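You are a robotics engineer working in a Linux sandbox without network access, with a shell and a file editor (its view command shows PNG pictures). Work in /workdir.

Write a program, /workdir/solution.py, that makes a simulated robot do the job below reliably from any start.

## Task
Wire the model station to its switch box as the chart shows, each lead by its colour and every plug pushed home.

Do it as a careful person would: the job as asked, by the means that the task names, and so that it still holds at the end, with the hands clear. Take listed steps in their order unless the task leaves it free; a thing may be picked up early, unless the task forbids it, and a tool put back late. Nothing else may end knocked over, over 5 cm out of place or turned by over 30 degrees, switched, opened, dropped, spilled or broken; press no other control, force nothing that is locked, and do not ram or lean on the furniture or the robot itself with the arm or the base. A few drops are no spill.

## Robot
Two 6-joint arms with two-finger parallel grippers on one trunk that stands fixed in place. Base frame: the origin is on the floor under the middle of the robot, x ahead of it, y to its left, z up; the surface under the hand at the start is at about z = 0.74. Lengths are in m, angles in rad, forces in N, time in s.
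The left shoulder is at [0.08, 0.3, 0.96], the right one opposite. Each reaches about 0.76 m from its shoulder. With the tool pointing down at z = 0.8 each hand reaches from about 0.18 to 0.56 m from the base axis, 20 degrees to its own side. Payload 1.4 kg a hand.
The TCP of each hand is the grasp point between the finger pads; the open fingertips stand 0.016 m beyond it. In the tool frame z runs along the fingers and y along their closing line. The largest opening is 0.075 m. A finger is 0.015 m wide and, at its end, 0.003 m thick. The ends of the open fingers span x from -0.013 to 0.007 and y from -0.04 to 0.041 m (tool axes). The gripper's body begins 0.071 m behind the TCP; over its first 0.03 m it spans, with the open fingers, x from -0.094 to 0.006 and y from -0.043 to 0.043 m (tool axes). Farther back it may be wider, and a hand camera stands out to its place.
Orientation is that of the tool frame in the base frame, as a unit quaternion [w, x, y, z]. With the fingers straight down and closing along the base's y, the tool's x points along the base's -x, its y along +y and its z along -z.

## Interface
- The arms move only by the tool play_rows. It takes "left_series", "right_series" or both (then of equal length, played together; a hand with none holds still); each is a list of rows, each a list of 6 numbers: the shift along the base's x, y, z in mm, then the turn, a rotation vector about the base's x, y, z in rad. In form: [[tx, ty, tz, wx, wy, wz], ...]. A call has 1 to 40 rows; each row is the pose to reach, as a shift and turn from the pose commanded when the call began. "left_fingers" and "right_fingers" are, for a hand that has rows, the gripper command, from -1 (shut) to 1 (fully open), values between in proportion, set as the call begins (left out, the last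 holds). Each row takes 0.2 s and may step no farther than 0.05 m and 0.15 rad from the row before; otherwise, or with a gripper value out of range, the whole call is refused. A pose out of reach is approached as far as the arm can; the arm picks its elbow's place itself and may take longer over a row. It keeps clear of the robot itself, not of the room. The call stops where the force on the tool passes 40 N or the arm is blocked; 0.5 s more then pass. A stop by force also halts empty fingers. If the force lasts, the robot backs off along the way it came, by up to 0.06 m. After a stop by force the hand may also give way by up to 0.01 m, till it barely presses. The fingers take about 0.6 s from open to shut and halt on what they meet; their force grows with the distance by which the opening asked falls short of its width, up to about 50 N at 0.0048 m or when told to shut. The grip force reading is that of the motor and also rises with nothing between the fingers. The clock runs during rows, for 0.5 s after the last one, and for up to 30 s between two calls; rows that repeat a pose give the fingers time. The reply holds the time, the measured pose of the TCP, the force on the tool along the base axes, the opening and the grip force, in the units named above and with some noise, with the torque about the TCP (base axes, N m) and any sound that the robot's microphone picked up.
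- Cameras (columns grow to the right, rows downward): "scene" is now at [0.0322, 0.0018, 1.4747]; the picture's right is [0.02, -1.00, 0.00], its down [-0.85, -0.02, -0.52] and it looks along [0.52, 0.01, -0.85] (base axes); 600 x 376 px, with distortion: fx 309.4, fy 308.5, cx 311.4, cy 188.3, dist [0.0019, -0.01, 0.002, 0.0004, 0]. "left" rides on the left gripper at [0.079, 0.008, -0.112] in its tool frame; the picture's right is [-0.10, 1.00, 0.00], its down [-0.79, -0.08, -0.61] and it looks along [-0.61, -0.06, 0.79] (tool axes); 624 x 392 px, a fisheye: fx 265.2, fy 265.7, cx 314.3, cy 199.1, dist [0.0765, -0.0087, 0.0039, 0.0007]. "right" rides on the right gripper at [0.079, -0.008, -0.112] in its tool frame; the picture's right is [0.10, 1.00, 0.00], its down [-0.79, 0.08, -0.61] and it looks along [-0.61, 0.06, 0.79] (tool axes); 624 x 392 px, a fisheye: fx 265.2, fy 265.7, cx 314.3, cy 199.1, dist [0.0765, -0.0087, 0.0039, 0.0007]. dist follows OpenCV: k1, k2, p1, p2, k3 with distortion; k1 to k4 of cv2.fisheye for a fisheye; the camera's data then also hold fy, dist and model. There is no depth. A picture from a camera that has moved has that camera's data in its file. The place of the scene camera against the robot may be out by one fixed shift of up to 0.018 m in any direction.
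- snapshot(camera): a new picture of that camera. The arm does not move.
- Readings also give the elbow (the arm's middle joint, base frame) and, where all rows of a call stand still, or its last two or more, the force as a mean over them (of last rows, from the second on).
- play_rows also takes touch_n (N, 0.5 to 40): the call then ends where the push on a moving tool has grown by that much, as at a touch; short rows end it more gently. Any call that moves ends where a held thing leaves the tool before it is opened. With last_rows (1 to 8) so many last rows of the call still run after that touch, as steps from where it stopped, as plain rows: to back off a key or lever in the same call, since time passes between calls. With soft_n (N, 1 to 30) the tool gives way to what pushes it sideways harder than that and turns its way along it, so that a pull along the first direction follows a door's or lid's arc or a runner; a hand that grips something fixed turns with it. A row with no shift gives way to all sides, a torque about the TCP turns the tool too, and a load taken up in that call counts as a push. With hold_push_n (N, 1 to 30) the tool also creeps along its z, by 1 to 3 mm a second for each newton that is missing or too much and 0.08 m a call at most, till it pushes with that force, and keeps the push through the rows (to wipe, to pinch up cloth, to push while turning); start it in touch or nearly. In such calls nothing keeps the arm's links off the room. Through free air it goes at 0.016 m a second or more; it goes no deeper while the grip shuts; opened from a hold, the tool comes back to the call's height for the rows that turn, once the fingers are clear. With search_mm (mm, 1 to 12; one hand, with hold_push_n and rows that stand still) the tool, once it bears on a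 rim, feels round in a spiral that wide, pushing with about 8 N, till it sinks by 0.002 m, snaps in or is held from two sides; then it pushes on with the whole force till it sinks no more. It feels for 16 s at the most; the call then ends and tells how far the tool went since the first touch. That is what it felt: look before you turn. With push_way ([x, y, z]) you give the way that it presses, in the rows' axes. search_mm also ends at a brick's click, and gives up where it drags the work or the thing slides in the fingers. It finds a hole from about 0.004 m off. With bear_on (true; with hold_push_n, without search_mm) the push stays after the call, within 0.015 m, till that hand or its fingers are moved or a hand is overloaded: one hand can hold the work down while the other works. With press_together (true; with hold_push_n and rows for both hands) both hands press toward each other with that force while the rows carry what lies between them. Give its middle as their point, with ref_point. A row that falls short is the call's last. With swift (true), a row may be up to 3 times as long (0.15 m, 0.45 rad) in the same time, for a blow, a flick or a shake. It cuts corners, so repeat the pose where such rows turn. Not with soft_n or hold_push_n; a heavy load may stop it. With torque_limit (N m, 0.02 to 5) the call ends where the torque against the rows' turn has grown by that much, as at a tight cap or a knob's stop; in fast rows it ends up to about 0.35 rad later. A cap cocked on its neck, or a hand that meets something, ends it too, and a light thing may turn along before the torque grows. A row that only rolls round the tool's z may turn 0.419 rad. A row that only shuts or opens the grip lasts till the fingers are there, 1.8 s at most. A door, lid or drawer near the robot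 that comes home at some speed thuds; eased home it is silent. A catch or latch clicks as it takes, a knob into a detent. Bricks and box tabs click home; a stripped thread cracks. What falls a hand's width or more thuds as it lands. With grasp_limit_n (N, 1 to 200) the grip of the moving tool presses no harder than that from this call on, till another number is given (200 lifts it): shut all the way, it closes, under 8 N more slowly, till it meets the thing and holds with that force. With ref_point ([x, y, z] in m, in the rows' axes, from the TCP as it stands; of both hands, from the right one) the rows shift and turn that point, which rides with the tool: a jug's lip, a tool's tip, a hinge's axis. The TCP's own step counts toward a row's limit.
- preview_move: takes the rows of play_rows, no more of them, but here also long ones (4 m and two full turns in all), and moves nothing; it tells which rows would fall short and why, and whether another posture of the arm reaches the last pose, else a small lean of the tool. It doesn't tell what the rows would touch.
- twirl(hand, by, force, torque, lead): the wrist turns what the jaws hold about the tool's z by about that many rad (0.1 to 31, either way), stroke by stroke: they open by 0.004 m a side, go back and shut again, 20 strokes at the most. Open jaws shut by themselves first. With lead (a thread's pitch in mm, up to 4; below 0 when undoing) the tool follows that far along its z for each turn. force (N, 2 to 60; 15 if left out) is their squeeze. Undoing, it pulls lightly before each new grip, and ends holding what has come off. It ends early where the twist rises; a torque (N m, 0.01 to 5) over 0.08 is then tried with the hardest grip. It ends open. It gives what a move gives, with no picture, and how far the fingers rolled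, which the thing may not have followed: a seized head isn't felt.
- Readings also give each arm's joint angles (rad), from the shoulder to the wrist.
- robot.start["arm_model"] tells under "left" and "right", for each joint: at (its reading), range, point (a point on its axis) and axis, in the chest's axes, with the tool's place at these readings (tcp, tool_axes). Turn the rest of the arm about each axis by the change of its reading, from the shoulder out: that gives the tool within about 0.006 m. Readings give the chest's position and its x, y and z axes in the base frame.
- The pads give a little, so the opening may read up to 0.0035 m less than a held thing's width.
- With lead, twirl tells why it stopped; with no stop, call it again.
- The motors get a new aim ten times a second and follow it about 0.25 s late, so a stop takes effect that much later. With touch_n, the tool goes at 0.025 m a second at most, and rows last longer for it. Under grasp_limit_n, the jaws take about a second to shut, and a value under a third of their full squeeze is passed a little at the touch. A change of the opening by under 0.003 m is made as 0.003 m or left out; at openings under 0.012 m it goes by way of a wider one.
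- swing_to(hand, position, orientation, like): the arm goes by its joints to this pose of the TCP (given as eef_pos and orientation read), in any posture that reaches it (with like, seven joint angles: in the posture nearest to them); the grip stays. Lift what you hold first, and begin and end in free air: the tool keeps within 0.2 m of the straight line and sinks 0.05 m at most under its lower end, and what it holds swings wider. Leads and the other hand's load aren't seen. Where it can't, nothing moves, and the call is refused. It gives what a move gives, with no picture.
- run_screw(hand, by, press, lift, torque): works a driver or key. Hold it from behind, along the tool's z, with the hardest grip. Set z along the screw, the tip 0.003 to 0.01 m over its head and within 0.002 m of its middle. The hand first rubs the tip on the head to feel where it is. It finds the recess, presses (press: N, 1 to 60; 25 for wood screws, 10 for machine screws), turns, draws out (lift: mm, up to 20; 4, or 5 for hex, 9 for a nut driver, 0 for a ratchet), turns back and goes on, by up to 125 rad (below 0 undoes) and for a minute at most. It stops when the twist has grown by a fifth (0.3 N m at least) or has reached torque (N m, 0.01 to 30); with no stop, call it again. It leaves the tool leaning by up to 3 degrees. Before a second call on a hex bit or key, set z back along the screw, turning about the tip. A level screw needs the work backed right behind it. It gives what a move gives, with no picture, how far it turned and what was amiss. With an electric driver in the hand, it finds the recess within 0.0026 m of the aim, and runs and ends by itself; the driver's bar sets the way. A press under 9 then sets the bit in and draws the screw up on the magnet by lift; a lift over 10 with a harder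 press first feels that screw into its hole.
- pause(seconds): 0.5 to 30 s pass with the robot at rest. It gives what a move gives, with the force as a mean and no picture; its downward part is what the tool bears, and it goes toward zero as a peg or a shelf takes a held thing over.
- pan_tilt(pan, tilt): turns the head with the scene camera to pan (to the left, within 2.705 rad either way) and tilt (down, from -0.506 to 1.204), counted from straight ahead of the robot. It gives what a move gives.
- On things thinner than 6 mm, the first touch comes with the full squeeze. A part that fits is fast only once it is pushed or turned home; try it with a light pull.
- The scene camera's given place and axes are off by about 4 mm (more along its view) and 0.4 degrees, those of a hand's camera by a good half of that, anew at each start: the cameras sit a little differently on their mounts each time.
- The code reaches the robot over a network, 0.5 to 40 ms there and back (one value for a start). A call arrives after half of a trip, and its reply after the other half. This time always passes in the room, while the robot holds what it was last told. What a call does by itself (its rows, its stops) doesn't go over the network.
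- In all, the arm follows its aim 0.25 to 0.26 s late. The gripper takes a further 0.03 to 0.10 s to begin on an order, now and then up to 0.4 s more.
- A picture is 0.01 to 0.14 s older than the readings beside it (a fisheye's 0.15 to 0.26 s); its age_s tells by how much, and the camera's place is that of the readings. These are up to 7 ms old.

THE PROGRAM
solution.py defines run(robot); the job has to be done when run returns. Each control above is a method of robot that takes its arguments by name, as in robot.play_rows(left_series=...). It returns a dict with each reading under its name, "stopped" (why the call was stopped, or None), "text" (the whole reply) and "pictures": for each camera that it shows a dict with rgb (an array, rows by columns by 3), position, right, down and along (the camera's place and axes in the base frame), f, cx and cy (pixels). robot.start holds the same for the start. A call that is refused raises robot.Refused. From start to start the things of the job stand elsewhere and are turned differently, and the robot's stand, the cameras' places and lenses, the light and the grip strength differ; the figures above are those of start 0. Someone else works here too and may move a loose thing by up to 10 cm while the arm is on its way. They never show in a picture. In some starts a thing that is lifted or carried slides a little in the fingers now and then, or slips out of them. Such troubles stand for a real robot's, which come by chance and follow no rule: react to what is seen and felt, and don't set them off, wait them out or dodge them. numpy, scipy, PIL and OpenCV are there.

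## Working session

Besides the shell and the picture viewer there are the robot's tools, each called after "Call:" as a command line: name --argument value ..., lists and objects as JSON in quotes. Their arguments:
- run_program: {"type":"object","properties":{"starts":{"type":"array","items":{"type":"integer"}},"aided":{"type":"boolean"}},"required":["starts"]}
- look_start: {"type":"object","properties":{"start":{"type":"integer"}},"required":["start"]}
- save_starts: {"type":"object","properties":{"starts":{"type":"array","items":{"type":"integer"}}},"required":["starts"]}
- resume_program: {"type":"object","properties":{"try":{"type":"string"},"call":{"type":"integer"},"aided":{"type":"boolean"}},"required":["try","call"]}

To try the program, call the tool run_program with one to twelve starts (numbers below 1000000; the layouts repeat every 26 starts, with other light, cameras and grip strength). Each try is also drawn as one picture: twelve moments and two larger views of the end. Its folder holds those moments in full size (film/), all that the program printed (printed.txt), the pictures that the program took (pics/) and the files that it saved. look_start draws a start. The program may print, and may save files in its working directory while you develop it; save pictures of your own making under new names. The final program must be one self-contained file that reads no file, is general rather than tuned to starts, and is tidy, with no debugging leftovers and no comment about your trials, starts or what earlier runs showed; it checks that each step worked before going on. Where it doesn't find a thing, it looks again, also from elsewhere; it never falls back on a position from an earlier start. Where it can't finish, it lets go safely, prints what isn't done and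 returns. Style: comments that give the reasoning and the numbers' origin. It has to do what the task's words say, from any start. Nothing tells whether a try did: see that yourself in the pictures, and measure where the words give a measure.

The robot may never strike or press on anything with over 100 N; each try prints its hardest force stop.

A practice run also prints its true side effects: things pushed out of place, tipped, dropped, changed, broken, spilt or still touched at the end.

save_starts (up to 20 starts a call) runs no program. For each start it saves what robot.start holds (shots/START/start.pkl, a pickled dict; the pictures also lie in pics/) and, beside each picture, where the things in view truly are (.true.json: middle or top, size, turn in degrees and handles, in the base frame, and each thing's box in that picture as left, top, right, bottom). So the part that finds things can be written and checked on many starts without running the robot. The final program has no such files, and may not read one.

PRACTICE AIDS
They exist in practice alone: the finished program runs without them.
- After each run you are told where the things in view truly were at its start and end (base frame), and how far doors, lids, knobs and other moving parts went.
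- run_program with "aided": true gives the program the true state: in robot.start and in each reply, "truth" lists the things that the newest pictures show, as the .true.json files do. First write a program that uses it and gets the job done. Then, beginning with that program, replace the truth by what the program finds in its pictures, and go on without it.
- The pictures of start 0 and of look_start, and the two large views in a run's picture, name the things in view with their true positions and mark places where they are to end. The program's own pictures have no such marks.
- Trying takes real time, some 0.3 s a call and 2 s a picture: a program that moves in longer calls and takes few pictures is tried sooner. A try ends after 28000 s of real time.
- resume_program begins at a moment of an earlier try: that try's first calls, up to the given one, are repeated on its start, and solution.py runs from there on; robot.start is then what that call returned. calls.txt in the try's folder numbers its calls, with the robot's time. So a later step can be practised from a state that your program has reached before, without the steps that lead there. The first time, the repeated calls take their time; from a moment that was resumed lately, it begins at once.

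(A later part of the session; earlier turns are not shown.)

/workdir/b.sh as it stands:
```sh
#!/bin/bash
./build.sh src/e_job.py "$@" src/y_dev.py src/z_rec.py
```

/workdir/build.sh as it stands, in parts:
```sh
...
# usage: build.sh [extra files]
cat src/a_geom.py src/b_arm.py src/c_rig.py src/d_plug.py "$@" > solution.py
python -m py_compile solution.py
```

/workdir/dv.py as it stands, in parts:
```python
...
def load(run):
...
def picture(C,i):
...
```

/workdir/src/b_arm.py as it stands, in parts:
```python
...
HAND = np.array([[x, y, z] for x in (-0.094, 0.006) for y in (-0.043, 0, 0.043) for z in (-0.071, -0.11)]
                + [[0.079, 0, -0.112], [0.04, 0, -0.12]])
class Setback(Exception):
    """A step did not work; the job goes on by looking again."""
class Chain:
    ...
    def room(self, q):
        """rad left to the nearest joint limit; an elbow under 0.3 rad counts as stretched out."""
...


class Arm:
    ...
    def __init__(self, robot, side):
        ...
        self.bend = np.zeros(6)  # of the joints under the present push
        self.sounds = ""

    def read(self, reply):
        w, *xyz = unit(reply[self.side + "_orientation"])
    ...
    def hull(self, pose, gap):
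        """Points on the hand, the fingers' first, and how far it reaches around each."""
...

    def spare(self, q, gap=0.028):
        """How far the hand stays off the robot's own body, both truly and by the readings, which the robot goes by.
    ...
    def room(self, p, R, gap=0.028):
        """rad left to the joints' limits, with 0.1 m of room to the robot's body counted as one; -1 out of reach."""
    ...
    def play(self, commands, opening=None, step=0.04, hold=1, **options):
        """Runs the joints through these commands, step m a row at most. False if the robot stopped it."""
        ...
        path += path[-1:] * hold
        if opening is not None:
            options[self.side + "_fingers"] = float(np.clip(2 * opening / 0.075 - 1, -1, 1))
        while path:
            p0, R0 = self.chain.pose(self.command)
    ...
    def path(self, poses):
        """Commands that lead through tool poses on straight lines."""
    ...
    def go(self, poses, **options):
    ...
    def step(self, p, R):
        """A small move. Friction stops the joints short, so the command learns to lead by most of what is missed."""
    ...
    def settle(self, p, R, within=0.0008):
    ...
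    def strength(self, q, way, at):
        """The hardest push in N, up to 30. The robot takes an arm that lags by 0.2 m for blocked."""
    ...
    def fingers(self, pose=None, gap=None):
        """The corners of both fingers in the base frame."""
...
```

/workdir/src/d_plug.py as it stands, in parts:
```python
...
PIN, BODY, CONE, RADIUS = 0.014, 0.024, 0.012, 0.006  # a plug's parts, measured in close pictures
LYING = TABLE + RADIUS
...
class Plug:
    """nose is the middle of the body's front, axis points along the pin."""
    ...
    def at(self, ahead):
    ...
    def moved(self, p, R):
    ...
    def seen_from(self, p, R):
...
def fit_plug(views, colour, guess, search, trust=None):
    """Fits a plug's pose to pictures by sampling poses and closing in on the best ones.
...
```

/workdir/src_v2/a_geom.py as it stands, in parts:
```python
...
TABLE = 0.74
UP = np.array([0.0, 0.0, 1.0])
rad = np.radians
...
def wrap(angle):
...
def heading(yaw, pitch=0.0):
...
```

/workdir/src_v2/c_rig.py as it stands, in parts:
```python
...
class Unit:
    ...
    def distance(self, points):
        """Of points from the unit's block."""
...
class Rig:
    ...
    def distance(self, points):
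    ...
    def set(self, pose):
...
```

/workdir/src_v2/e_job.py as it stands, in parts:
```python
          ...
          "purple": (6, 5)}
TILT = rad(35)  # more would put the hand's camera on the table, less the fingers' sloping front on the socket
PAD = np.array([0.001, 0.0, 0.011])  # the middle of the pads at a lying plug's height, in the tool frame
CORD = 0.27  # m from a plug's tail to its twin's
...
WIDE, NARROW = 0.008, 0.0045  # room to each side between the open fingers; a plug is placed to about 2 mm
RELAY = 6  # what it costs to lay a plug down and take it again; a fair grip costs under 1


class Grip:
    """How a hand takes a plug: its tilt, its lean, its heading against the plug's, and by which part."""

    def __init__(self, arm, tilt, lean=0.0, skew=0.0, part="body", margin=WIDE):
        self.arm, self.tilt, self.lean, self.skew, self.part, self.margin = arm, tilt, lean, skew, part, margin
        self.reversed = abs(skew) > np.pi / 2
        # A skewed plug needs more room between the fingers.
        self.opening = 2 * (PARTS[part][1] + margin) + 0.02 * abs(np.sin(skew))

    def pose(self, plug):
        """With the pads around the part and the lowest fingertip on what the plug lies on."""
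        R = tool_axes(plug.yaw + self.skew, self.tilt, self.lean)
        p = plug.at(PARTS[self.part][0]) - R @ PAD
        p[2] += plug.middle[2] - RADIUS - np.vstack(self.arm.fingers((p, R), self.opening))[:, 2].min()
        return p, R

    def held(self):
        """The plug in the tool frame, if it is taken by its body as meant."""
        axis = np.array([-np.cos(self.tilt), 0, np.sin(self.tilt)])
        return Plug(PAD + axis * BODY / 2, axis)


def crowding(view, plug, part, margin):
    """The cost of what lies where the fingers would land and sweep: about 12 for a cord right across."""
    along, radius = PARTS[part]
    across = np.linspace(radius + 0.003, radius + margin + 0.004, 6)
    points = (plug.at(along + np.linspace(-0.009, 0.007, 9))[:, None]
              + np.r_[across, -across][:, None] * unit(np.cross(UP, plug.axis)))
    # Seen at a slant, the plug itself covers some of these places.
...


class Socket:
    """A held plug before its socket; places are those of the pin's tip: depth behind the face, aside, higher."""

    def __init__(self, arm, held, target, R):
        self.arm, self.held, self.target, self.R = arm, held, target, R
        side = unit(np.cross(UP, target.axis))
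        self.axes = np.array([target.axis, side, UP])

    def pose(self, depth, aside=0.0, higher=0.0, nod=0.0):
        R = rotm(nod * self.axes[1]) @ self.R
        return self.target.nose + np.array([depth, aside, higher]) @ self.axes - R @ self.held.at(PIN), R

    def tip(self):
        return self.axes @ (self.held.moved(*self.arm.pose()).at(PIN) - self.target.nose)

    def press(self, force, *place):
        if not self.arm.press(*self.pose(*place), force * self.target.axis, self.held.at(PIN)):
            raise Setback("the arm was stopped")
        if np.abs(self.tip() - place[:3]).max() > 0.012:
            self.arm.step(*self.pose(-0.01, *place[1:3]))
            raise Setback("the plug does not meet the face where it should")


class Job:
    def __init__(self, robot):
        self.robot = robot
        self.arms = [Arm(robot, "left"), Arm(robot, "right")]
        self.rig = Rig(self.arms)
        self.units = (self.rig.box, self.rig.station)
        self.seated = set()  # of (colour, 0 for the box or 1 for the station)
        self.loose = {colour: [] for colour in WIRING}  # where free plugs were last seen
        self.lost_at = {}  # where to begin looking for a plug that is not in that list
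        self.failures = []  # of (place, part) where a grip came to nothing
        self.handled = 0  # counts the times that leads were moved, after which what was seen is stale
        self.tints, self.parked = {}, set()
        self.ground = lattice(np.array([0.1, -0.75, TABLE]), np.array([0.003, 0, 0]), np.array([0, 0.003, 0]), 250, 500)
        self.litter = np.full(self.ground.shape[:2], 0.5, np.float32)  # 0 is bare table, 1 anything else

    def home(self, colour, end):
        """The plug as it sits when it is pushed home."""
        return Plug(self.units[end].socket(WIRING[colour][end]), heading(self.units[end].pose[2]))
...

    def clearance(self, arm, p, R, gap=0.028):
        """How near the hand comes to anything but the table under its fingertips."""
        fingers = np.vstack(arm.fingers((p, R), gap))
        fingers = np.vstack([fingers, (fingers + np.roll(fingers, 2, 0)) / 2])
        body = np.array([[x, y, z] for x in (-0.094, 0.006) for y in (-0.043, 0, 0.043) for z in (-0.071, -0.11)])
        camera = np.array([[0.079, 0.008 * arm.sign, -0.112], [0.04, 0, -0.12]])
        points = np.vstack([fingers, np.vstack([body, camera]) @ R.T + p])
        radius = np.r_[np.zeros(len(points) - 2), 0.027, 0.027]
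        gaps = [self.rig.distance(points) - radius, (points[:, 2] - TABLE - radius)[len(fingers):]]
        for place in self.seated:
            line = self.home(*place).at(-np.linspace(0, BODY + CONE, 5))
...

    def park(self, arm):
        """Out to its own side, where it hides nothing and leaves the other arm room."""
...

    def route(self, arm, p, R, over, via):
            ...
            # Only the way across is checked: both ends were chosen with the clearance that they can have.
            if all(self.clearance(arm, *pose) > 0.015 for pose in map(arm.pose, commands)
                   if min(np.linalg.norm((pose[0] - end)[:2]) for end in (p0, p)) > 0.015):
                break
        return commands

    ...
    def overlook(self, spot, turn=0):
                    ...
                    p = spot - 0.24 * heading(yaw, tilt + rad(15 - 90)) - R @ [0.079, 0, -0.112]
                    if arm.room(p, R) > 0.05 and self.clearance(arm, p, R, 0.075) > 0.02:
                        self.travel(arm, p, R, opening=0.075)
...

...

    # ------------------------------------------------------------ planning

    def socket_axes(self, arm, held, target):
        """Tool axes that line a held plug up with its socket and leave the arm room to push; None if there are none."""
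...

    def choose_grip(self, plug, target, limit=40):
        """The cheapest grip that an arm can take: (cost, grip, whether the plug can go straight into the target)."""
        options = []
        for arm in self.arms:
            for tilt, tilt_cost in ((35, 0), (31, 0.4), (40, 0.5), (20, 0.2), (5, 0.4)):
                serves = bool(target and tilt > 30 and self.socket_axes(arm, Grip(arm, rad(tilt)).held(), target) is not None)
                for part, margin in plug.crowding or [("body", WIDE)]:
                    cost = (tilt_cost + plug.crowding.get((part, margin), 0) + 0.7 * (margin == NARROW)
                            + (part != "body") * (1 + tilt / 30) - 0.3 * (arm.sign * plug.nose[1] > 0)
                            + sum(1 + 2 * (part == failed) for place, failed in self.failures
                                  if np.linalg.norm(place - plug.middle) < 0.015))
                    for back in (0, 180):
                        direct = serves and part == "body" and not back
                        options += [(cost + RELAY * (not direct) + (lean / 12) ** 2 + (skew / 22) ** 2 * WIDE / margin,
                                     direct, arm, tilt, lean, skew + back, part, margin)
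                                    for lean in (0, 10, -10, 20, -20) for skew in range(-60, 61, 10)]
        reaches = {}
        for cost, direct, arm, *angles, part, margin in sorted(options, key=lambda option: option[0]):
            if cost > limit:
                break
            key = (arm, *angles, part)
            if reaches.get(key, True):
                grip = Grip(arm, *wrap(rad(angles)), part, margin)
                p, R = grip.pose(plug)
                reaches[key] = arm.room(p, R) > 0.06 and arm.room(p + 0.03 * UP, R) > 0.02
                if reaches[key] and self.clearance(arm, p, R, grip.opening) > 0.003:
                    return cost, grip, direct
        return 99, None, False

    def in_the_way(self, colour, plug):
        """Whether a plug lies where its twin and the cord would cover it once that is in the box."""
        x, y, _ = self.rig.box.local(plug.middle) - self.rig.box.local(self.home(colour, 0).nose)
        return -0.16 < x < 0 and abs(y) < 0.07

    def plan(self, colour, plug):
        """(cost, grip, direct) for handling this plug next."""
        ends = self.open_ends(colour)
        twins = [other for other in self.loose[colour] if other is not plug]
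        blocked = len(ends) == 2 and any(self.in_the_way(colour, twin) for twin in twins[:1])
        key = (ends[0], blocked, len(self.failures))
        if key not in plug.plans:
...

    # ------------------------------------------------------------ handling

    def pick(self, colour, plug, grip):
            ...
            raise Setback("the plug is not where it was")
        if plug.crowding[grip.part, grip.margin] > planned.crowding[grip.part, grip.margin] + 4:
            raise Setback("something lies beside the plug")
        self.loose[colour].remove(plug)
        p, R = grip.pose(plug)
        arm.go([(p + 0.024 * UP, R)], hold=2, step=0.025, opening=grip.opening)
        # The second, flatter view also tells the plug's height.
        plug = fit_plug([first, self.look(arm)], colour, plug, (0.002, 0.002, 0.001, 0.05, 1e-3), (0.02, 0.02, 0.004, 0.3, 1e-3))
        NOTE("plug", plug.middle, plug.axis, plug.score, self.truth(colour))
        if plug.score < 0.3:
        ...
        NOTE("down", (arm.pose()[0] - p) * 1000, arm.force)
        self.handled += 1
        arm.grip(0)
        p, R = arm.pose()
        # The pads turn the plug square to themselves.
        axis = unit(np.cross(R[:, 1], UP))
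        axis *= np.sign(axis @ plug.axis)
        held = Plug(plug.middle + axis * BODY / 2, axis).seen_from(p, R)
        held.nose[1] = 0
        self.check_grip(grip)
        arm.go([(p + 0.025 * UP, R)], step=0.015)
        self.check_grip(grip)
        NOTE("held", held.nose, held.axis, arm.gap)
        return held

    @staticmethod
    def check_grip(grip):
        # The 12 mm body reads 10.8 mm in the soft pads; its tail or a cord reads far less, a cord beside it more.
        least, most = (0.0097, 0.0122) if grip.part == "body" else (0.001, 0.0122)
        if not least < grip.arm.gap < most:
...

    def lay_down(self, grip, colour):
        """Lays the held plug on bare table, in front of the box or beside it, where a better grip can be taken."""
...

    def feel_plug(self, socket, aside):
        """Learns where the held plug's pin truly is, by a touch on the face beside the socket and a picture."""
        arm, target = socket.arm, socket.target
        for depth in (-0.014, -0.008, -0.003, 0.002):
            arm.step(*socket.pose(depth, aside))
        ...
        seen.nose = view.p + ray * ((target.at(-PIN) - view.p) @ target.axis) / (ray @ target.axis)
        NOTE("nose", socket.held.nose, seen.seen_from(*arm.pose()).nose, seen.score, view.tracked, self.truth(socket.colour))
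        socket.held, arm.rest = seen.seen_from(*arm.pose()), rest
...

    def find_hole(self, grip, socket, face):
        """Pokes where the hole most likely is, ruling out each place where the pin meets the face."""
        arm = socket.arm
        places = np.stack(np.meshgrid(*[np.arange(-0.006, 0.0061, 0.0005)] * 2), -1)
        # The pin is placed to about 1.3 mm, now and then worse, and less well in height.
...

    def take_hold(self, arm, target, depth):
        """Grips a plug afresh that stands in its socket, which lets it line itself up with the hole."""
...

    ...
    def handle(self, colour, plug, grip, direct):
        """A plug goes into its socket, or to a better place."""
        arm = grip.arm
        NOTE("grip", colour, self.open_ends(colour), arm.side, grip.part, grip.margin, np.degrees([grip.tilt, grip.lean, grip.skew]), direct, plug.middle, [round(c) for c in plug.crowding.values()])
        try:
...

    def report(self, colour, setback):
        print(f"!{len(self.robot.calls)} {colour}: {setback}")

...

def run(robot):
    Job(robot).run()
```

```bash
cd /workdir && python - <<'EOF'
import re
s=open('src/e_job.py').read()
def rep(a,b,cnt=1):
    global s
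    assert s.count(a)>=1,a
    assert cnt is None or s.count(a)==cnt,(a,s.count(a))
    s=s.replace(a,b)
def block(start,end,new):
    global s
    i=s.index(start); j=s.index(end,i)
    s=s[:i]+new+s[j:]

block('TILT = rad(35)','PAD =','''# The chart sets no order. A wired cord loops from the box's front to the station, so outer sockets go first, and the
# two cords that have to cross the middle go last.
ORDER = [("purple", 0), ("purple", 1), ("black", 0), ("orange", 0), ("orange", 1), ("red", 0), ("red", 1),
         ("yellow", 0), ("yellow", 1), ("blue", 0), ("blue", 1), ("green", 0), ("green", 1), ("black", 1)]
# Tilts of the hand in degrees and their cost. 35 suits the fingers' sloping front and keeps the camera off the table;
# steeper ones serve where the camera would meet the robot's body.
TILTS = {35: 0, 31: 0.3, 40: 0.4, 25: 0.5, 15: 0.7, 7: 0.9, 0: 1.1}
''')

block('class Grip:','def crowding','''class Grip:
    """How a hand takes a plug: its tilt, its lean, its heading against the plug's, and by which part.

    A direct grip is one with which the plug can go straight into its socket.
    """

    def __init__(self, arm, tilt, lean=0.0, skew=0.0, part="body", margin=WIDE, direct=False):
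        self.arm, self.tilt, self.lean, self.skew, self.part, self.margin = arm, tilt, lean, skew, part, margin
        self.direct, self.reversed = direct, abs(skew) > np.pi / 2
        # Steep fingers jut out ahead, so they must sit farther back to stay off the box's upper edge.
        self.along = min(PARTS[part][0], 0.023 * tilt - 0.0225) if direct else PARTS[part][0]
        # A skewed plug needs more room between the fingers.
        self.opening = 2 * (PARTS[part][1] + margin) + 0.02 * abs(np.sin(skew))

    def pose(self, plug):
        """With the pads around the part of a lying plug and the lowest fingertip on the table."""
        R = tool_axes(plug.yaw + self.skew, self.tilt, self.lean)
        p = plug.at(self.along) - R @ PAD
        p[2] += TABLE - np.vstack(self.arm.fingers((p, R), self.opening))[:, 2].min()
        return p, R

    def held(self):
        """The plug in the tool frame, if it is taken by its body as meant."""
        axis = np.array([-np.cos(self.tilt), 0, np.sin(self.tilt)])
        return Plug(PAD - axis * self.along, axis)


''')
rep('''    points = (plug.at(along + np.linspace(-0.009, 0.007, 9))[:, None]''','''    points = (plug.at(along + np.linspace(-0.014 if part == "body" else -0.009, 0.007, 9))[:, None]''')

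block('class Socket:','class Job:','''class Socket:
    """A held plug before its socket; places are those of the pin's tip: depth behind the face, aside, higher."""

    def __init__(self, arm, held, target):
        self.arm, self.held, self.target = arm, held, target
        self.axes = np.array([target.axis, unit(np.cross(UP, target.axis)), UP])
        self.usable = any(self.fits(lean) for lean in rad([0, 10, -10, 20, -20]))

    def fits(self, lean):
        """Lines the plug up with the socket at this lean of the hand; True if the arm can lead it in and push."""
        arm, held, target = self.arm, self.held, self.target
        tilt = np.arctan2(held.axis[2], -held.axis[0])
        R = tool_axes(target.yaw, tilt, lean)
        self.R = rotm(np.cross(R @ held.axis, target.axis)) @ R
        q = arm.angles(*self.pose(PIN))
        # With the elbow bent by less than 0.75 rad, the arm is too near its full reach to be led finely.
        # Steep fingers would meet the station's tall front.
        if q is None or q[2] < 0.75 or tilt < rad(27) and target.nose[2] > TABLE + 0.04:
            return False
        self.strength = arm.strength(q, target.axis, target.nose)
        return self.strength > 15 and arm.room(*self.pose(-STANDOFF), 0.011) > 0.07

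    def pose(self, depth, aside=0.0, higher=0.0):
        return self.target.nose + np.array([depth, aside, higher]) @ self.axes - self.R @ self.held.at(PIN), self.R

    def tip(self):
        return self.axes @ (self.held.moved(*self.arm.pose()).at(PIN) - self.target.nose)

    def press(self, force, *place):
        if not self.arm.press(*self.pose(*place), force * self.target.axis, self.held.at(PIN)):
            raise Setback("the arm was stopped")
        if np.abs(self.tip() - place).max() > 0.012:
            raise Setback("the plug does not meet the face where it should")

    def ease(self):
        """Takes the push down to 2 N, so that the hand does not spring forward when the fingers open."""
        self.arm.press(*self.pose(*self.tip()), 2 * self.target.axis, self.held.at(PIN), step=0.015)

    def back_off(self):
        self.arm.go([self.pose(-STANDOFF, *self.tip()[1:])], step=0.008)


''')
rep('''RELAY = 6 ''','''STANDOFF = 0.014  # from the pin's tip to the face while the hand comes down, inside any cord that hangs there
RELAY = 6 ''')

rep('''        self.seated = set()  # of (colour, 0 for the box or 1 for the station)
''','''        self.seated = set()  # of places: (colour, 0 for the box or 1 for the station)
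        self.unsure = set()  # those among them where no snap was heard
        self.setbacks = dict.fromkeys(ORDER, 0)
        self.cleared = dict.fromkeys(WIRING, 0)  # how often a lead was moved out of another's way
''')

block('    def clearance(self','    def park(','''    def clearance(self, arm, p, R, gap=0.028):
        """How near the hand comes to anything but the table under its fingertips."""
        points, radii = arm.hull((p, R), gap)
        gaps = [self.rig.distance(points) - radii, (points[:, 2] - TABLE - radii)[-len(HAND):]]
        for place in self.seated:
            line = self.home(*place).at(-np.linspace(0, BODY + CONE, 5))
            gaps.append(np.linalg.norm(points[:, None] - line, axis=-1).min(1) - radii - RADIUS)
        return min(gap.min() for gap in gaps)

''')
rep('''            if all(self.clearance(arm, *pose) > 0.015 for pose in map(arm.pose, commands)
                   if min(np.linalg.norm((pose[0] - end)[:2]) for end in (p0, p)) > 0.015):
                break''','''            if all(self.clearance(arm, *arm.pose(q)) > 0.015 and arm.spare(q) > 0.008 for q in commands
                   if min(np.linalg.norm((arm.pose(q)[0] - end)[:2]) for end in (p0, p)) > 0.015):
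                break''')
rep('''if arm.room(p, R) > 0.05 and self.clearance(arm, p, R, 0.075) > 0.02:''','''if arm.room(p, R, 0.075) > 0.08 and self.clearance(arm, p, R, 0.075) > 0.02:''')

block('    def socket_axes(','    # ------------------------------------------------------------ handling','''    def choose_grip(self, plug, target, limit=40):
        """The cheapest grip that an arm can take, and its cost."""
        options = []
        for arm in self.arms:
            for tilt, tilt_cost in TILTS.items():
                serves = target and Socket(arm, Grip(arm, rad(tilt), direct=True).held(), target).usable
                for part, margin in plug.crowding or [("body", WIDE)]:
                    cost = (tilt_cost + plug.crowding.get((part, margin), 0) + 0.7 * (margin == NARROW)
                            + (part != "body") * (0.5 + tilt / 20) - 0.3 * (arm.sign * plug.nose[1] > 0)
                            + sum(1 + 2 * (part == failed) for place, failed in self.failures
                                  if np.linalg.norm(place - plug.middle) < 0.015))
                    for back in (0, 180):
                        direct = bool(serves) and part == "body" and not back
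                        if direct or tilt in (35, 15, 0):
                            options += [(cost + RELAY * (not direct) + (lean / 12) ** 2 + (skew / 22) ** 2 * WIDE / margin,
                                         arm, (tilt, lean, skew + back), part, margin, direct)
                                        for lean in (0, 10, -10, 20, -20, 30, -30) for skew in range(-60, 61, 10)]
        reaches = {}
        for cost, arm, angles, part, margin, direct in sorted(options, key=lambda option: option[0]):
            if cost > limit:
                break
            key = (arm, angles, part)
            if reaches.get(key, True):
                grip = Grip(arm, *wrap(rad(angles)), part, margin, direct)
                p, R = grip.pose(plug)
                reaches[key] = arm.room(p, R) > 0.07 and arm.room(p + 0.03 * UP, R) > 0.04
                if reaches[key] and self.clearance(arm, p, R, grip.opening) > 0.003:
                    return cost, grip
        return 99, None

    def before_socket(self, colour, plug):
        """Whether a plug lies where its twin and the cord would cover it once that is in the box."""
        x, y, _ = self.rig.box.local(plug.middle) - self.rig.box.local(self.home(colour, 0).nose)
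        return -0.16 < x < 0 and abs(y) < 0.07

    def under_loop(self, colour, plug):
        """Whether a plug lies where this lead will hang: a loop of 0.27 m bulges 0.11 m to one side."""
        x, y, _ = self.rig.box.local(plug.middle)
        middle = np.mean([self.rig.box.local(self.home(colour, end).nose)[1] for end in (0, 1)])
        return -0.085 < x < 0.08 and abs(y - middle) < 0.11

    def plan(self, colour, plug, direct=True):
        """The cost of taking this plug for the lead's next socket, or just to move it, and the grip."""
        ends = self.open_ends(colour)
        twins = [other for other in self.loose[colour] if other is not plug][:len(ends) - 1]
        direct = direct and not any(self.before_socket(colour, twin) for twin in twins)
        key = (ends[0], direct, len(self.failures))
        if key not in plug.plans:
            plug.plans[key] = self.choose_grip(plug, self.home(colour, ends[0]) if direct else None)
        cost, grip = plug.plans[key]
        # A lead lies in a U. With the twin on the inner side, turning the plug to the box would put a kink into it.
        outward = np.sign(self.rig.box.local(plug.middle)[1])
        cost += 3 * any(np.cross(plug.axis, twin.middle - plug.middle)[2] * outward < 0 for twin in twins)
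        return cost + 12 * max(0.7 - plug.score, 0), grip

''')

block('''        if plug.crowding[grip.part, grip.margin] > planned''','        self.loose[colour].remove(plug)','')
block('''        # The second, flatter view also tells''','        NOTE("plug"','''        plug = fit_plug([first, self.look(arm)], colour, plug, (0.002, 0.002, 0.0005, 0.05, 1e-3),
                        (0.02, 0.02, 0.001, 0.3, 1e-3))
''')
block('''        self.handled += 1
        arm.grip(0)''','        NOTE("held"','''        self.handled += 1
        if arm.pose()[0][2] > p[2] + 0.006:
            raise Setback("a finger has landed on something")
        arm.grip(0)
        p, R = arm.pose()
        # The pads turn the plug square to themselves.
        axis = unit(np.cross(R[:, 1], UP))
        axis *= np.sign(axis @ plug.axis)
        held = Plug(np.r_[(plug.at(grip.along) - axis * grip.along)[:2], LYING], axis).seen_from(p, R)
        held.nose[1] = 0
        self.check_grip(grip)
        # Drawn backward first, the pin does not lift a cord that lies over it.
        lift = [(p + 0.004 * UP - 0.012 * axis, R), (p + 0.025 * UP - 0.022 * axis, R)]
        if grip.part == "pin" or any(arm.room(*pose) < 0.05 or self.clearance(arm, *pose, arm.gap) < 0.006 for pose in lift):
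            lift = [(p + 0.025 * UP, R)]
        arm.go(lift, step=0.012)
        self.check_grip(grip)
''')

block('    def lay_down(','    def feel_plug(','''    def lay_down(self, grip, colour, place):
        """Lays the held plug on bare table, out of the way of the place at hand and where a good grip can be taken."""
        arm, anchor, ends = grip.arm, self.anchor(colour), self.open_ends(colour)
        target, here = self.home(colour, ends[0]), arm.pose()[0]
        upright = Grip(arm, grip.tilt, 0, np.pi * grip.reversed, grip.part, direct=grip.direct)
        sooner = {other for other, _ in ORDER[:ORDER.index((colour, ends[0]))] if self.open_ends(other)} | {place[0]}
        sooner.discard(colour)
        options = []
        # The top reaches 0.13 m or more before the box.
        for x in np.arange(-0.1, 0.07, 0.02):
            for y in np.arange(-0.36, 0.37, 0.03):
                for yaw in rad(np.arange(-120, 121, 30)):
                    plug = Plug(self.rig.box.world([x, y, RADIUS]) + heading(yaw) * BODY / 2, heading(yaw))
                    line = plug.at(np.arange(-0.048, 0.025, 0.006))
                    if self.rig.distance(line).min() > 0.02 and (
                            anchor is None or np.linalg.norm(plug.at(-BODY - CONE) - anchor) < CORD - 0.05):
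                        litter = self.litter_at(line[:, None] + np.arange(-0.024, 0.025, 0.004)[:, None] * heading(yaw + np.pi / 2))
                        cost = 30 * litter + 3 * np.linalg.norm(plug.nose - here) + 3 * self.before_socket(colour, plug)
                        if sooner:
                            cost += 10 * any(self.under_loop(other, plug) for other in sooner) + abs(wrap(yaw - plug_yaw))
                        else:
                            cost += 3 * np.linalg.norm(plug.nose - target.nose) + 0.4 * abs(yaw)
                        options.append((cost + sum(np.linalg.norm(at - plug.middle) < 0.04 for at, _ in self.failures), plug))
        possible = []
        for cost, plug in sorted(options, key=lambda option: option[0]):
            if possible and (cost > min(option[0] for option in possible) or len(possible) > 60):
                break
            p, R = upright.pose(plug)
            if min(arm.room(p, R), arm.room(p + 0.06 * UP, R)) > 0.07 and self.clearance(arm, p, R) > 0.01:
                possible.append((cost + min(self.choose_grip(plug, target, 2.5)[0] + 0.3, 7), plug, p, R))
        if not possible:
            raise Setback("no place to lay the plug down")
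        cost, plug, p, R = min(possible, key=lambda option: option[0])
        NOTE("lay", plug.middle, np.degrees(plug.yaw), cost)
        self.carry(grip, colour, p + 0.022 * UP, R, 0.06)
        self.look(arm)
        for height in (0.014, 0.008, 0.004, 0.0015):
            arm.step(p + height * UP, R)
        self.let_go(arm)
        self.lost_at[colour] = plug.middle

    def withdraw(self, arm):
        """After a setback: lowers what the hand holds as far as there is room, lets go and gets clear."""
        p, R = arm.pose()
        if arm.shut and arm.gap > 0.001:
            for drop in np.arange(p[2] - TABLE - 0.022, 0, -0.01):
                if all(arm.room(p - h * UP, R) > 0 and self.clearance(arm, p - h * UP, R) > 0.006 for h in (drop, drop / 2)):
                    arm.play(arm.path([(p - drop * UP, R)]), step=0.015)
                    break
        if arm.shut or p[2] < TABLE + 0.08:
            self.let_go(arm)

'''.replace("plug_yaw","now").replace("""        options = []
        # The top reaches""","""        now = np.arctan2(-arm.pose()[1][0, 1], arm.pose()[1][1, 1]) - upright.skew  # the plug's present heading
        options = []
        # The top reaches"""))

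rep('''        for depth in (-0.014, -0.008, -0.003, 0.002):''','''        for depth in (-0.012, -0.008, -0.003, 0.002):''')

block('    def take_hold(','    def report(','''    def push(self, socket):
        """Pushes ever harder until the plug snaps; then once more, since it can snap a little short of home."""
        arm, centre = socket.arm, socket.tip()[1:]
        for force in [*range(11, socket.strength - 1, 3), socket.strength]:
            socket.press(force, min(socket.tip()[0] + 0.002, PIN + 0.001), *centre)
            NOTE("push", force, socket.strength, socket.tip() * 1000, arm.force, arm.sounds, self.truth(self.colour))
            if "snap" in arm.sounds:
                socket.press(min(force + 4, socket.strength), PIN + 0.001, *centre)
                break
        socket.ease()
        NOTE("eased", socket.tip() * 1000, arm.gap, arm.sounds)

    def fresh_grip(self, arm, target):
        """The Socket for an arm that grips a plug which already stands in it; None if it cannot."""
        sockets = (Socket(arm, Grip(arm, rad(tilt), direct=True).held(), target) for tilt in TILTS)
        return next((socket for socket in sockets if socket.usable), None)

    def regrip(self, socket, depth):
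        """Grips a plug afresh that stands in its socket, which lets it line itself up with the hole."""
        arm, target = socket.arm, socket.target
        arm.grip(0.02)
        arm.settle(*socket.pose(depth))
        arm.grip(0)
        self.check_grip(Grip(arm, 0))
        socket.held = Plug(target.at(depth - PIN), target.axis).seen_from(*arm.pose())

    def push_home(self, place, socket):
        """From here on the plug stays in its socket, whatever happens. One that is held askew jams, hence two tries."""
        arm = socket.arm
        self.seated.add(place)
        self.unsure.add(place)
        try:
            self.push(socket)
            again = "snap" not in arm.sounds and self.fresh_grip(arm, socket.target)
            if again:
                self.regrip(again, min(socket.tip()[0], PIN - 0.002))
                self.push(again)
        except Setback as setback:
            self.report(place, setback)
            arm.play([arm.q])
        if "snap" in arm.sounds:
            self.unsure.discard(place)
        self.let_go(arm)

    def insert(self, grip, place, held):
        arm, (colour, end) = grip.arm, place
        socket = Socket(arm, held, self.home(*place))
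        if not socket.usable:
            raise Setback("the socket is out of this grip's reach")
        # 15 mm aside, the plug's rim shows against the plain face and not against the gold ring.
        aside = 0.015 * (arm.sign if (3 - WIRING[colour][end]) * arm.sign < 3 else -arm.sign)
        self.carry(grip, colour, *socket.pose(-STANDOFF, aside), 0.085 + 0.02 * end)
        self.look(arm)
        socket.target = self.home(*place)
        arm.sounds = ""
        try:
            self.find_hole(grip, socket, self.feel_plug(socket, aside))
        except Setback:
            socket.back_off()
            raise
        self.push_home(place, socket)

    def reseat(self, place, out):
        """Pushes a plug home that stands out of its socket, with the arm that can push harder there."""
        sockets = [self.fresh_grip(arm, self.home(*place)) for arm in self.arms]
        socket = max(filter(None, sockets), key=lambda socket: socket.strength, default=None)
        if socket is None:
            raise Setback("the socket is out of reach")
        arm = socket.arm
        p, R = socket.pose(PIN - out)
        self.travel(arm, p + 0.03 * UP, R, opening=0.022)
        self.look(arm)
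        for height in (0.022, 0.016, 0.01, 0.004):
            arm.step(p + height * UP, R)
        arm.sounds = ""
        try:
            self.regrip(socket, PIN - out)
        except Setback:
            self.let_go(arm)
            raise
        self.push_home(place, socket)

    def handle(self, place, colour, plug, grip):
        """A plug goes into its socket, or to a better place."""
        arm = self.arm = grip.arm
        self.colour = colour  # DEV
        NOTE("grip", place, colour, arm.side, grip.part, grip.margin, np.degrees([grip.tilt, grip.lean, grip.skew]), grip.direct, plug.middle, [round(c) for c in plug.crowding.values()])
        try:
            held = self.pick(colour, plug, grip)
            twins, self.loose[colour] = self.loose[colour], []
            if grip.direct:
                try:
                    self.insert(grip, place, held)
                    # The twin has been dragged along as far as the cord made it.
                    anchor = self.anchor(colour)
                    away = (twins[0] if twins else plug).middle - anchor
                    self.lost_at[colour] = anchor + away * min(1, (CORD - 0.02) / np.linalg.norm(away))
                    return
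                except Setback as setback:
                    self.check_grip(grip)
                    self.report(place, setback)
                    self.failures.append((plug.middle, grip.part))
            self.lay_down(grip, colour, place)
        except Setback:
            self.failures.append((plug.middle, grip.part))
            raise

''')
block('    def report(','def run(robot):','''    # ------------------------------------------------------------ the whole job

    def report(self, place, setback):
        self.setbacks[place] += 1
        print(f"!{len(self.robot.calls)} {place[0]}{place[1]}: {setback}")

    def recover(self, place):
        """Looks for a plug that is neither home nor in the list."""
        colour, turn = place[0], 40 * (self.setbacks[place] % 2)
        self.search(colour, turn)
        if not self.loose[colour]:
            out = self.standing_out(self.overlook(self.home(*place).middle, turn), *place)
            if out is None:
                raise Setback("no free plug in sight")
            self.reseat(place, max(out, 0))

    def advance(self, place):
        """One step toward filling a socket: look, move another lead's plug out of the way, or take a plug."""
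        colour = place[0]
        if not self.loose[colour]:
            return self.recover(place)
        obstacles = [(other, plug) for other in WIRING if other != colour and self.cleared[other] < 3
                     for plug in self.loose[other] if plug.score > 0.6 and self.under_loop(colour, plug)]
        options = [(*self.plan(other, plug, False), other, plug) for other, plug in obstacles]
        # One that is hard to take is better left where it is.
        options = [option for option in options if option[0] < RELAY + 6] or [
            (*self.plan(colour, plug), colour, plug) for plug in self.loose[colour]]
        NOTE("options", [(o[2], round(o[0], 1)) for o in options])
        _, grip, other, plug = min(options, key=lambda option: option[0])
        if grip is None:
            self.loose[colour] = []
            raise Setback("the plug cannot be reached")
        if plug.seen < self.handled:
            plug.seen = self.handled
            return self.survey(plug.middle)
        self.cleared[other] += other != colour
        self.handle(place, other, plug, grip)
        if other != colour:
            self.survey(plug.middle)
        elif place in self.unsure:
            self.check(place)

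    def check(self, place):
        """Looks at a plug that is taken to be home, from several sides if need be, and sees to it if it is not."""
        outs, empty = [], False
        for turn in (0, 45, -25):
            view = self.overlook(self.home(*place).middle, turn)
            out = self.standing_out(view, *place)
            if out is not None and out < 0.003 and place not in self.unsure:
                return
            outs += [] if out is None else [out]
            empty = empty or self.shows_empty(view, place)
        if empty and not outs:
            self.seated.remove(place)
            self.unsure.discard(place)
            self.lost_at[place[0]] = self.home(*place).middle
            raise Setback("the plug has come out")
        if outs or place in self.unsure:
            self.unsure.add(place)
            self.reseat(place, max(np.median(outs), 0) if outs else 0.003)
            # A plug that had snapped before, or snapped unheard, is home if it shows so after the hardest push.
            out = self.standing_out(self.overlook(self.home(*place).middle), *place) if place in self.unsure else None
            if out is not None and out < 0.001:
                self.unsure.discard(place)

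    def attempt(self, step, place):
        """Runs a step; whatever goes wrong in it, the hands end empty and clear."""
        try:
            step(place)
        except (Setback, self.robot.Refused) as setback:
            self.report(place, setback)
            for arm in self.arms:
                for _ in range(2):
                    try:
                        self.withdraw(arm)
                        break
                    except (Setback, self.robot.Refused):
                        pass

    def wire(self):
        for _ in range(200):
            todo = [(colour, end) for colour, end in ORDER
                    if self.open_ends(colour)[:1] == [end] and self.setbacks[colour, end] < 9]
            if not todo:
                break
            # A plug that gives trouble waits for the others, which may be what is in its way.
            self.attempt(self.advance, min(todo, key=lambda place: self.setbacks[place] // 4))

    def inspect(self):
        """Looks at every plug once more, since handling the others may have drawn it out."""
        doubts = sorted(self.seated, key=lambda place: self.home(*place).nose[1])
        while doubts:
            place = doubts.pop(0)
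            if place not in self.unsure:
                view = self.overlook(self.home(*place).middle)
                outs = {other: self.standing_out(view, *other) for other in [place] + doubts
                        if np.linalg.norm(self.home(*other).middle - self.home(*place).middle) < 0.12}
                fine = [other for other, out in outs.items() if out is not None and out < 0.003 and other not in self.unsure]
                doubts = [other for other in doubts if other not in fine]
                if place in fine:
                    continue
            self.attempt(self.check, place)

    def run(self):
        self.calibrate()
        self.search()
        for _ in range(3):
            self.wire()
            self.inspect()
            if len(self.seated - self.unsure) == len(ORDER):
                break
        for arm in self.arms:
            self.park(arm)
        print("!seated", len(self.seated), "unsure", self.unsure, "missing", set(ORDER) - self.seated, self.handled, sum(self.setbacks.values()), len(self.robot.calls))


''')
rep('''    # ------------------------------------------------------------ planning
''','''    def shows_empty(self, view, place):
        """Whether a socket's bare ring and hole show in a picture."""
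        face = (self.rig.box_front, self.rig.front)[place[1]]
        return bool(view) and any(np.linalg.norm(owner.world(mark) - self.home(*place).nose) < 0.002
                                  for owner, mark, _ in face.matches(view, 0.003))

    # ------------------------------------------------------------ planning
''')
s=s.replace('self.truth(socket.colour)','self.truth(self.colour)').replace('socket.colour','self.colour')
rep('''        arm = self.arm = grip.arm
''','''        arm = grip.arm
''')
rep('''        arm = socket.arm
        p, R = socket.pose(PIN - out)''','''        arm, self.colour = socket.arm, place[0]
        p, R = socket.pose(PIN - out)''')
open('src/e_job.py','w').write(s)

s=open('src/b_arm.py').read()
rep('''        self.sounds = ""

''','''        self.sounds, self.shut = "", False

''')
rep('''        if opening is not None:
''','''        if opening is not None:
            self.shut = opening == 0
''')
open('src/b_arm.py','w').write(s)
EOF
./b.sh && grep -n "TILT\b\|socket_axes\|in_the_way\|set_down\|take_hold" src/e_job.py; grep -n "def let_go" -A8 src/e_job.py
```

```text
450:    def let_go(self, arm):
451-        """Opens the fingers a little and lifts them straight off."""
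452-        arm.grip(max(0.022, arm.gap + 0.008))
453-        p, R = arm.pose()
454-        rise = next((h for h in (0.04, 0.02) if arm.room(p + h * UP, R) > 0), 0.0)
455-        arm.go([(p + rise * UP - (0.04 - rise) * R[:, 2], R)], step=0.02)
456-
457-    def lay_down(self, grip, colour, place):
458-        """Lays the held plug on bare table, out of the way of the place at hand and where a good grip can be taken."""
```

```bash
cd /workdir && python - <<'EOF'
s=open('src/e_job.py').read()
def rep(a,b,cnt=1):
    global s
    assert s.count(a)==cnt,(a,s.count(a))
    s=s.replace(a,b)
def block(start,end,new):
    global s
    i=s.index(start); j=s.index(end,i)
    s=s[:i]+new+s[j:]
block('    def let_go(','    def lay_down(','''    def let_go(self, arm):
        """Opens the fingers a little and lifts them off, straight up where the arm can."""
        if arm.shut:
            arm.grip(max(0.022, arm.gap + 0.008))
        p, R = arm.pose()
        ways = [p + rise * UP - (0.04 - rise) * R[:, 2] for rise in (0.04, 0.02, 0)]
        arm.go([(max(ways, key=lambda way: min(arm.room(way, R), 0.02)), R)], step=0.02)

''')
rep('return self.strength > 15 and','return self.strength > 17 and')
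rep('def choose_grip(self, plug, target, limit=40):','def choose_grip(self, plug, place, limit=40):')
rep('''"""The cheapest grip that an arm can take, and its cost."""''','''"""The cost of the cheapest grip that an arm can take, for a place or for none, and the grip."""''')
rep('''                serves = target and Socket(arm, Grip(arm, rad(tilt), direct=True).held(), target).usable
''','''                if place and (arm, tilt, place) not in self.serves:
                    held = Grip(arm, rad(tilt), direct=True).held()
                    self.serves[arm, tilt, place] = Socket(arm, held, self.home(*place)).usable
''')
rep('direct = bool(serves) and part','direct = self.serves.get((arm, tilt, place), False) and part')
rep('self.choose_grip(plug, self.home(colour, ends[0]) if direct else None)','self.choose_grip(plug, (colour, ends[0]) if direct else None)')
rep('self.choose_grip(plug, target, 2.5)','self.choose_grip(plug, (colour, ends[0]), 2.5)')
rep('self.tints, self.parked = {}, set()','self.tints, self.serves, self.parked = {}, {}, set()')
rep('for x in np.arange(-0.1, 0.07, 0.02):','for x in np.arange(-0.1, 0.17, 0.02):')
rep('for y in np.arange(-0.36, 0.37, 0.03):','for y in np.arange(-0.42, 0.43, 0.03):')
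rep('''                except Setback as setback:
                    self.check_grip(grip)
''','''                except Setback as setback:
                    if arm.gap < 0.0097:
                        grip.part = "cord"  # it has slid in the fingers, but may still be carried to a good place
                    self.check_grip(grip)
''')
open('src/e_job.py','w').write(s)
EOF
./b.sh; python -m pyflakes solution.py 2>&1 | head
cat > t40.py <<'EOF'
# offline dry check of planning with the final state of an earlier run
from dv import *
exec(open('src/e_job.py').read())
NOTE=lambda *a: print(*a)
st,C,L=load('014_start21'); V=[l for l in L if l[0]=='view']
class Rb: start=st; calls=[]
job=Job(Rb()); job.rig.state=V[-1][10]
P=pickle.load(open('poses.pkl','rb'))
for s in (8,16,19,9,15,18,21,2):
    job.rig.set(P[s]); job.serves={}
    out=[]
    for place in ORDER:
        r=''
        for arm in job.arms:
            k=job.fresh_grip(arm,job.home(*place))
            r+=f"{arm.side[0]}{round(np.degrees(np.arctan2(k.held.axis[2],-k.held.axis[0])))}/{k.strength}" if k else '-'
        out.append(f"{place[0][:3]}{place[1]}:{r}")
    print(s,' '.join(out))
job.rig.set(P[16]); job.litter[:]=0
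for nose,yaw in (((.2,.3),-1.4),((.22,-.2),1.5),((.35,.35),-1.5),((.6,.4),-1.5)):
    pl=Plug([*nose,LYING],heading(yaw),.9); pl.crowding={(p,m):0 for p in PARTS for m in (WIDE,NARROW)}
    t=time.time(); c,g=job.plan('red',pl); print(nose,round(c,1),g and (g.arm.side,np.degrees([g.tilt,g.lean,g.skew]),g.part,g.direct),round(time.time()-t,1))
job.carry=lambda *a:(_ for _ in ()).throw(Setback('x'))
for col,place in (('red',('red',0)),('green',('red',0))):
    t=time.time()
    try: job.lay_down(Grip(job.arms[0],rad(15)),col,place)
    except Setback as e: print(e,time.time()-t)
EOF
python t40.py
```

```text
python3.13: No module named pyflakes
8 pur0:l0/22r0/20 pur1:l35/23r35/21 bla0:l0/23r0/21 ora0:l0/24r0/22 ora1:-r35/20 red0:l0/23r0/24 red1:l35/24r35/26 yel0:l0/24r0/24 yel1:l35/23r35/25 blu0:l0/24r0/23 blu1:l35/26r35/25 gre0:l0/24r0/24 gre1:l35/25r35/23 bla1:l35/26r35/24
16 pur0:l0/24r0/23 pur1:l35/26r35/24 bla0:l0/24r0/24 ora0:l0/24r0/24 ora1:l35/25r35/22 red0:l0/20r0/22 red1:l35/21r35/23 yel0:l0/21r0/23 yel1:l35/20r40/21 blu0:l0/23r0/24 blu1:l35/23r35/25 gre0:l0/22r0/24 gre1:l35/26r35/25 bla1:l35/25r35/26
19 pur0:-r0/20 pur1:l35/23r35/21 bla0:l0/23r0/21 ora0:l0/24r0/22 ora1:-r35/20 red0:l0/23r0/24 red1:l35/25r35/26 yel0:l0/24r0/24 yel1:l35/23r35/25 blu0:l0/24r0/23 blu1:l35/26r35/26 gre0:l0/24r0/24 gre1:l35/25r35/23 bla1:l35/26r35/24
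9 pur0:l15/24r25/22 pur1:l35/25r35/22 bla0:l15/24r25/23 ora0:l15/24r25/24 ora1:l35/22r35/21 red0:l25/21r25/24 red1:l35/22r35/23 yel0:l25/23r25/25 yel1:l35/20r35/21 blu0:l15/23r25/25 blu1:l35/23r35/25 gre0:l25/21r25/25 gre1:l35/25r35/24 bla1:l35/24r35/24
15 pur0:l15/22r31/21 pur1:l35/21r35/21 bla0:l15/23r31/22 ora0:l25/24r31/24 ora1:-r35/20 red0:l31/24r31/26 red1:l35/23r35/25 yel0:l25/24r31/26 yel1:l35/21r35/22 blu0:l25/25r31/25 blu1:l35/24r35/24 gre0:l25/25r31/26 gre1:l35/24r35/22 bla1:l35/25r35/24
18 pur0:-r31/22 pur1:-r35/20 bla0:l15/20r31/19 ora0:l15/21r31/20 ora1:-r35/20 red0:l25/25r31/25 red1:l35/25r35/24 yel0:l25/25r31/24 yel1:l35/24r35/24 blu0:l25/23r31/22 blu1:l35/25r35/23 gre0:l25/25r31/23 gre1:l40/22r35/20 bla1:l35/23r35/22
21 pur0:l35/24r35/23 pur1:l35/22r35/22 bla0:l35/23r35/23 ora0:l35/23r35/24 ora1:l35/21r35/22 red0:l35/19- red1:l35/20- yel0:l35/20r35/21 yel1:l35/20- blu0:l35/22r35/24 blu1:l35/21- gre0:l35/21r35/22 gre1:l35/22r35/21 bla1:l35/22r35/20
2 pur0:l35/25r35/24 pur1:l35/23r35/23 bla0:l35/25r35/25 ora0:l35/24r35/25 ora1:l35/22r35/22 red0:l35/19r35/21 red1:l35/20- yel0:l35/20r35/22 yel1:l35/20- blu0:l35/22r35/25 blu1:l35/21r40/21 gre0:l35/21r35/24 gre1:l35/23r35/23 bla1:l35/22r35/22
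(0.2, 0.3) 3.6 ('left', array([  0., -20.,   0.]), 'body', True) 0.3
(0.22, -0.2) 0.8 ('right', array([0., 0., 0.]), 'body', True) 0.1
(0.35, 0.35) 0.8 ('left', array([0., 0., 0.]), 'body', True) 0.0
(0.6, 0.4) 1.5 ('left', array([ 0., 10.,  0.]), 'body', True) 0.0
lay [0.223  0.4752 0.746 ] 0.0 2.0126179242396676
x 1.6467087268829346
lay [0.223  0.4752 0.746 ] 0.0 2.0126179242396676
x 2.368471622467041
```

```bash
cd /workdir && cat > lint.py <<'EOF'
import ast,builtins,sys,symtable
src=open('solution.py').read()
top=symtable.symtable(src,'s','exec')
known={s.get_name() for s in top.get_symbols() if s.is_assigned() or s.is_imported() or s.is_namespace()}|set(dir(builtins))
def walk(t):
    for s in t.get_symbols():
        if s.is_global() and s.is_referenced() and s.get_name() not in known: print('undefined',s.get_name(),'in',t.get_name())
        if t.get_type()=='function' and s.is_local() and s.is_assigned() and not s.is_referenced() and s.get_name()!='_' and not any(s.get_name() in [x.get_name() for x in c.get_symbols()] for c in t.get_children()): print('unused',s.get_name(),'in',t.get_name())
    for c in t.get_children(): walk(c)
walk(top)
tree=ast.parse(src)
defs={n.name for n in ast.walk(tree) if isinstance(n,ast.FunctionDef)}|{n.attr for n in ast.walk(tree) if isinstance(n,ast.Attribute) and isinstance(n.ctx,ast.Store)}|{t.id for c in ast.walk(tree) if isinstance(c,ast.ClassDef) for n in c.body if isinstance(n,ast.Assign) for t in n.targets if isinstance(t,ast.Name)}
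for n in ast.walk(tree):
    if isinstance(n,ast.Attribute) and isinstance(n.value,ast.Name) and n.value.id in('self','arm','grip','socket','plug','view') and n.attr not in defs: print('attr?',n.value.id,n.attr,n.lineno)
used={n.attr for n in ast.walk(tree) if isinstance(n,ast.Attribute)}|{n.id for n in ast.walk(tree) if isinstance(n,ast.Name) and isinstance(n.ctx,ast.Load)}
print('never used:',[n.name for n in ast.walk(tree) if isinstance(n,ast.FunctionDef) and n.name not in used and not n.name.startswith('__')])
EOF
python lint.py; cp -r src src_v3
```

```text
unused last in play
unused p0 in play
unused turn in path
unused p in fingers
unused R in fingers
unused corners in fingers
unused local in distance
unused reach in track
unused station in learn
unused box in learn
unused contrast in plug_score
unused shows in plug_score
unused j in spot_plugs
unused i in spot_plugs
unused p in let_go
unused view in inspect
never used: ['likeness']
```

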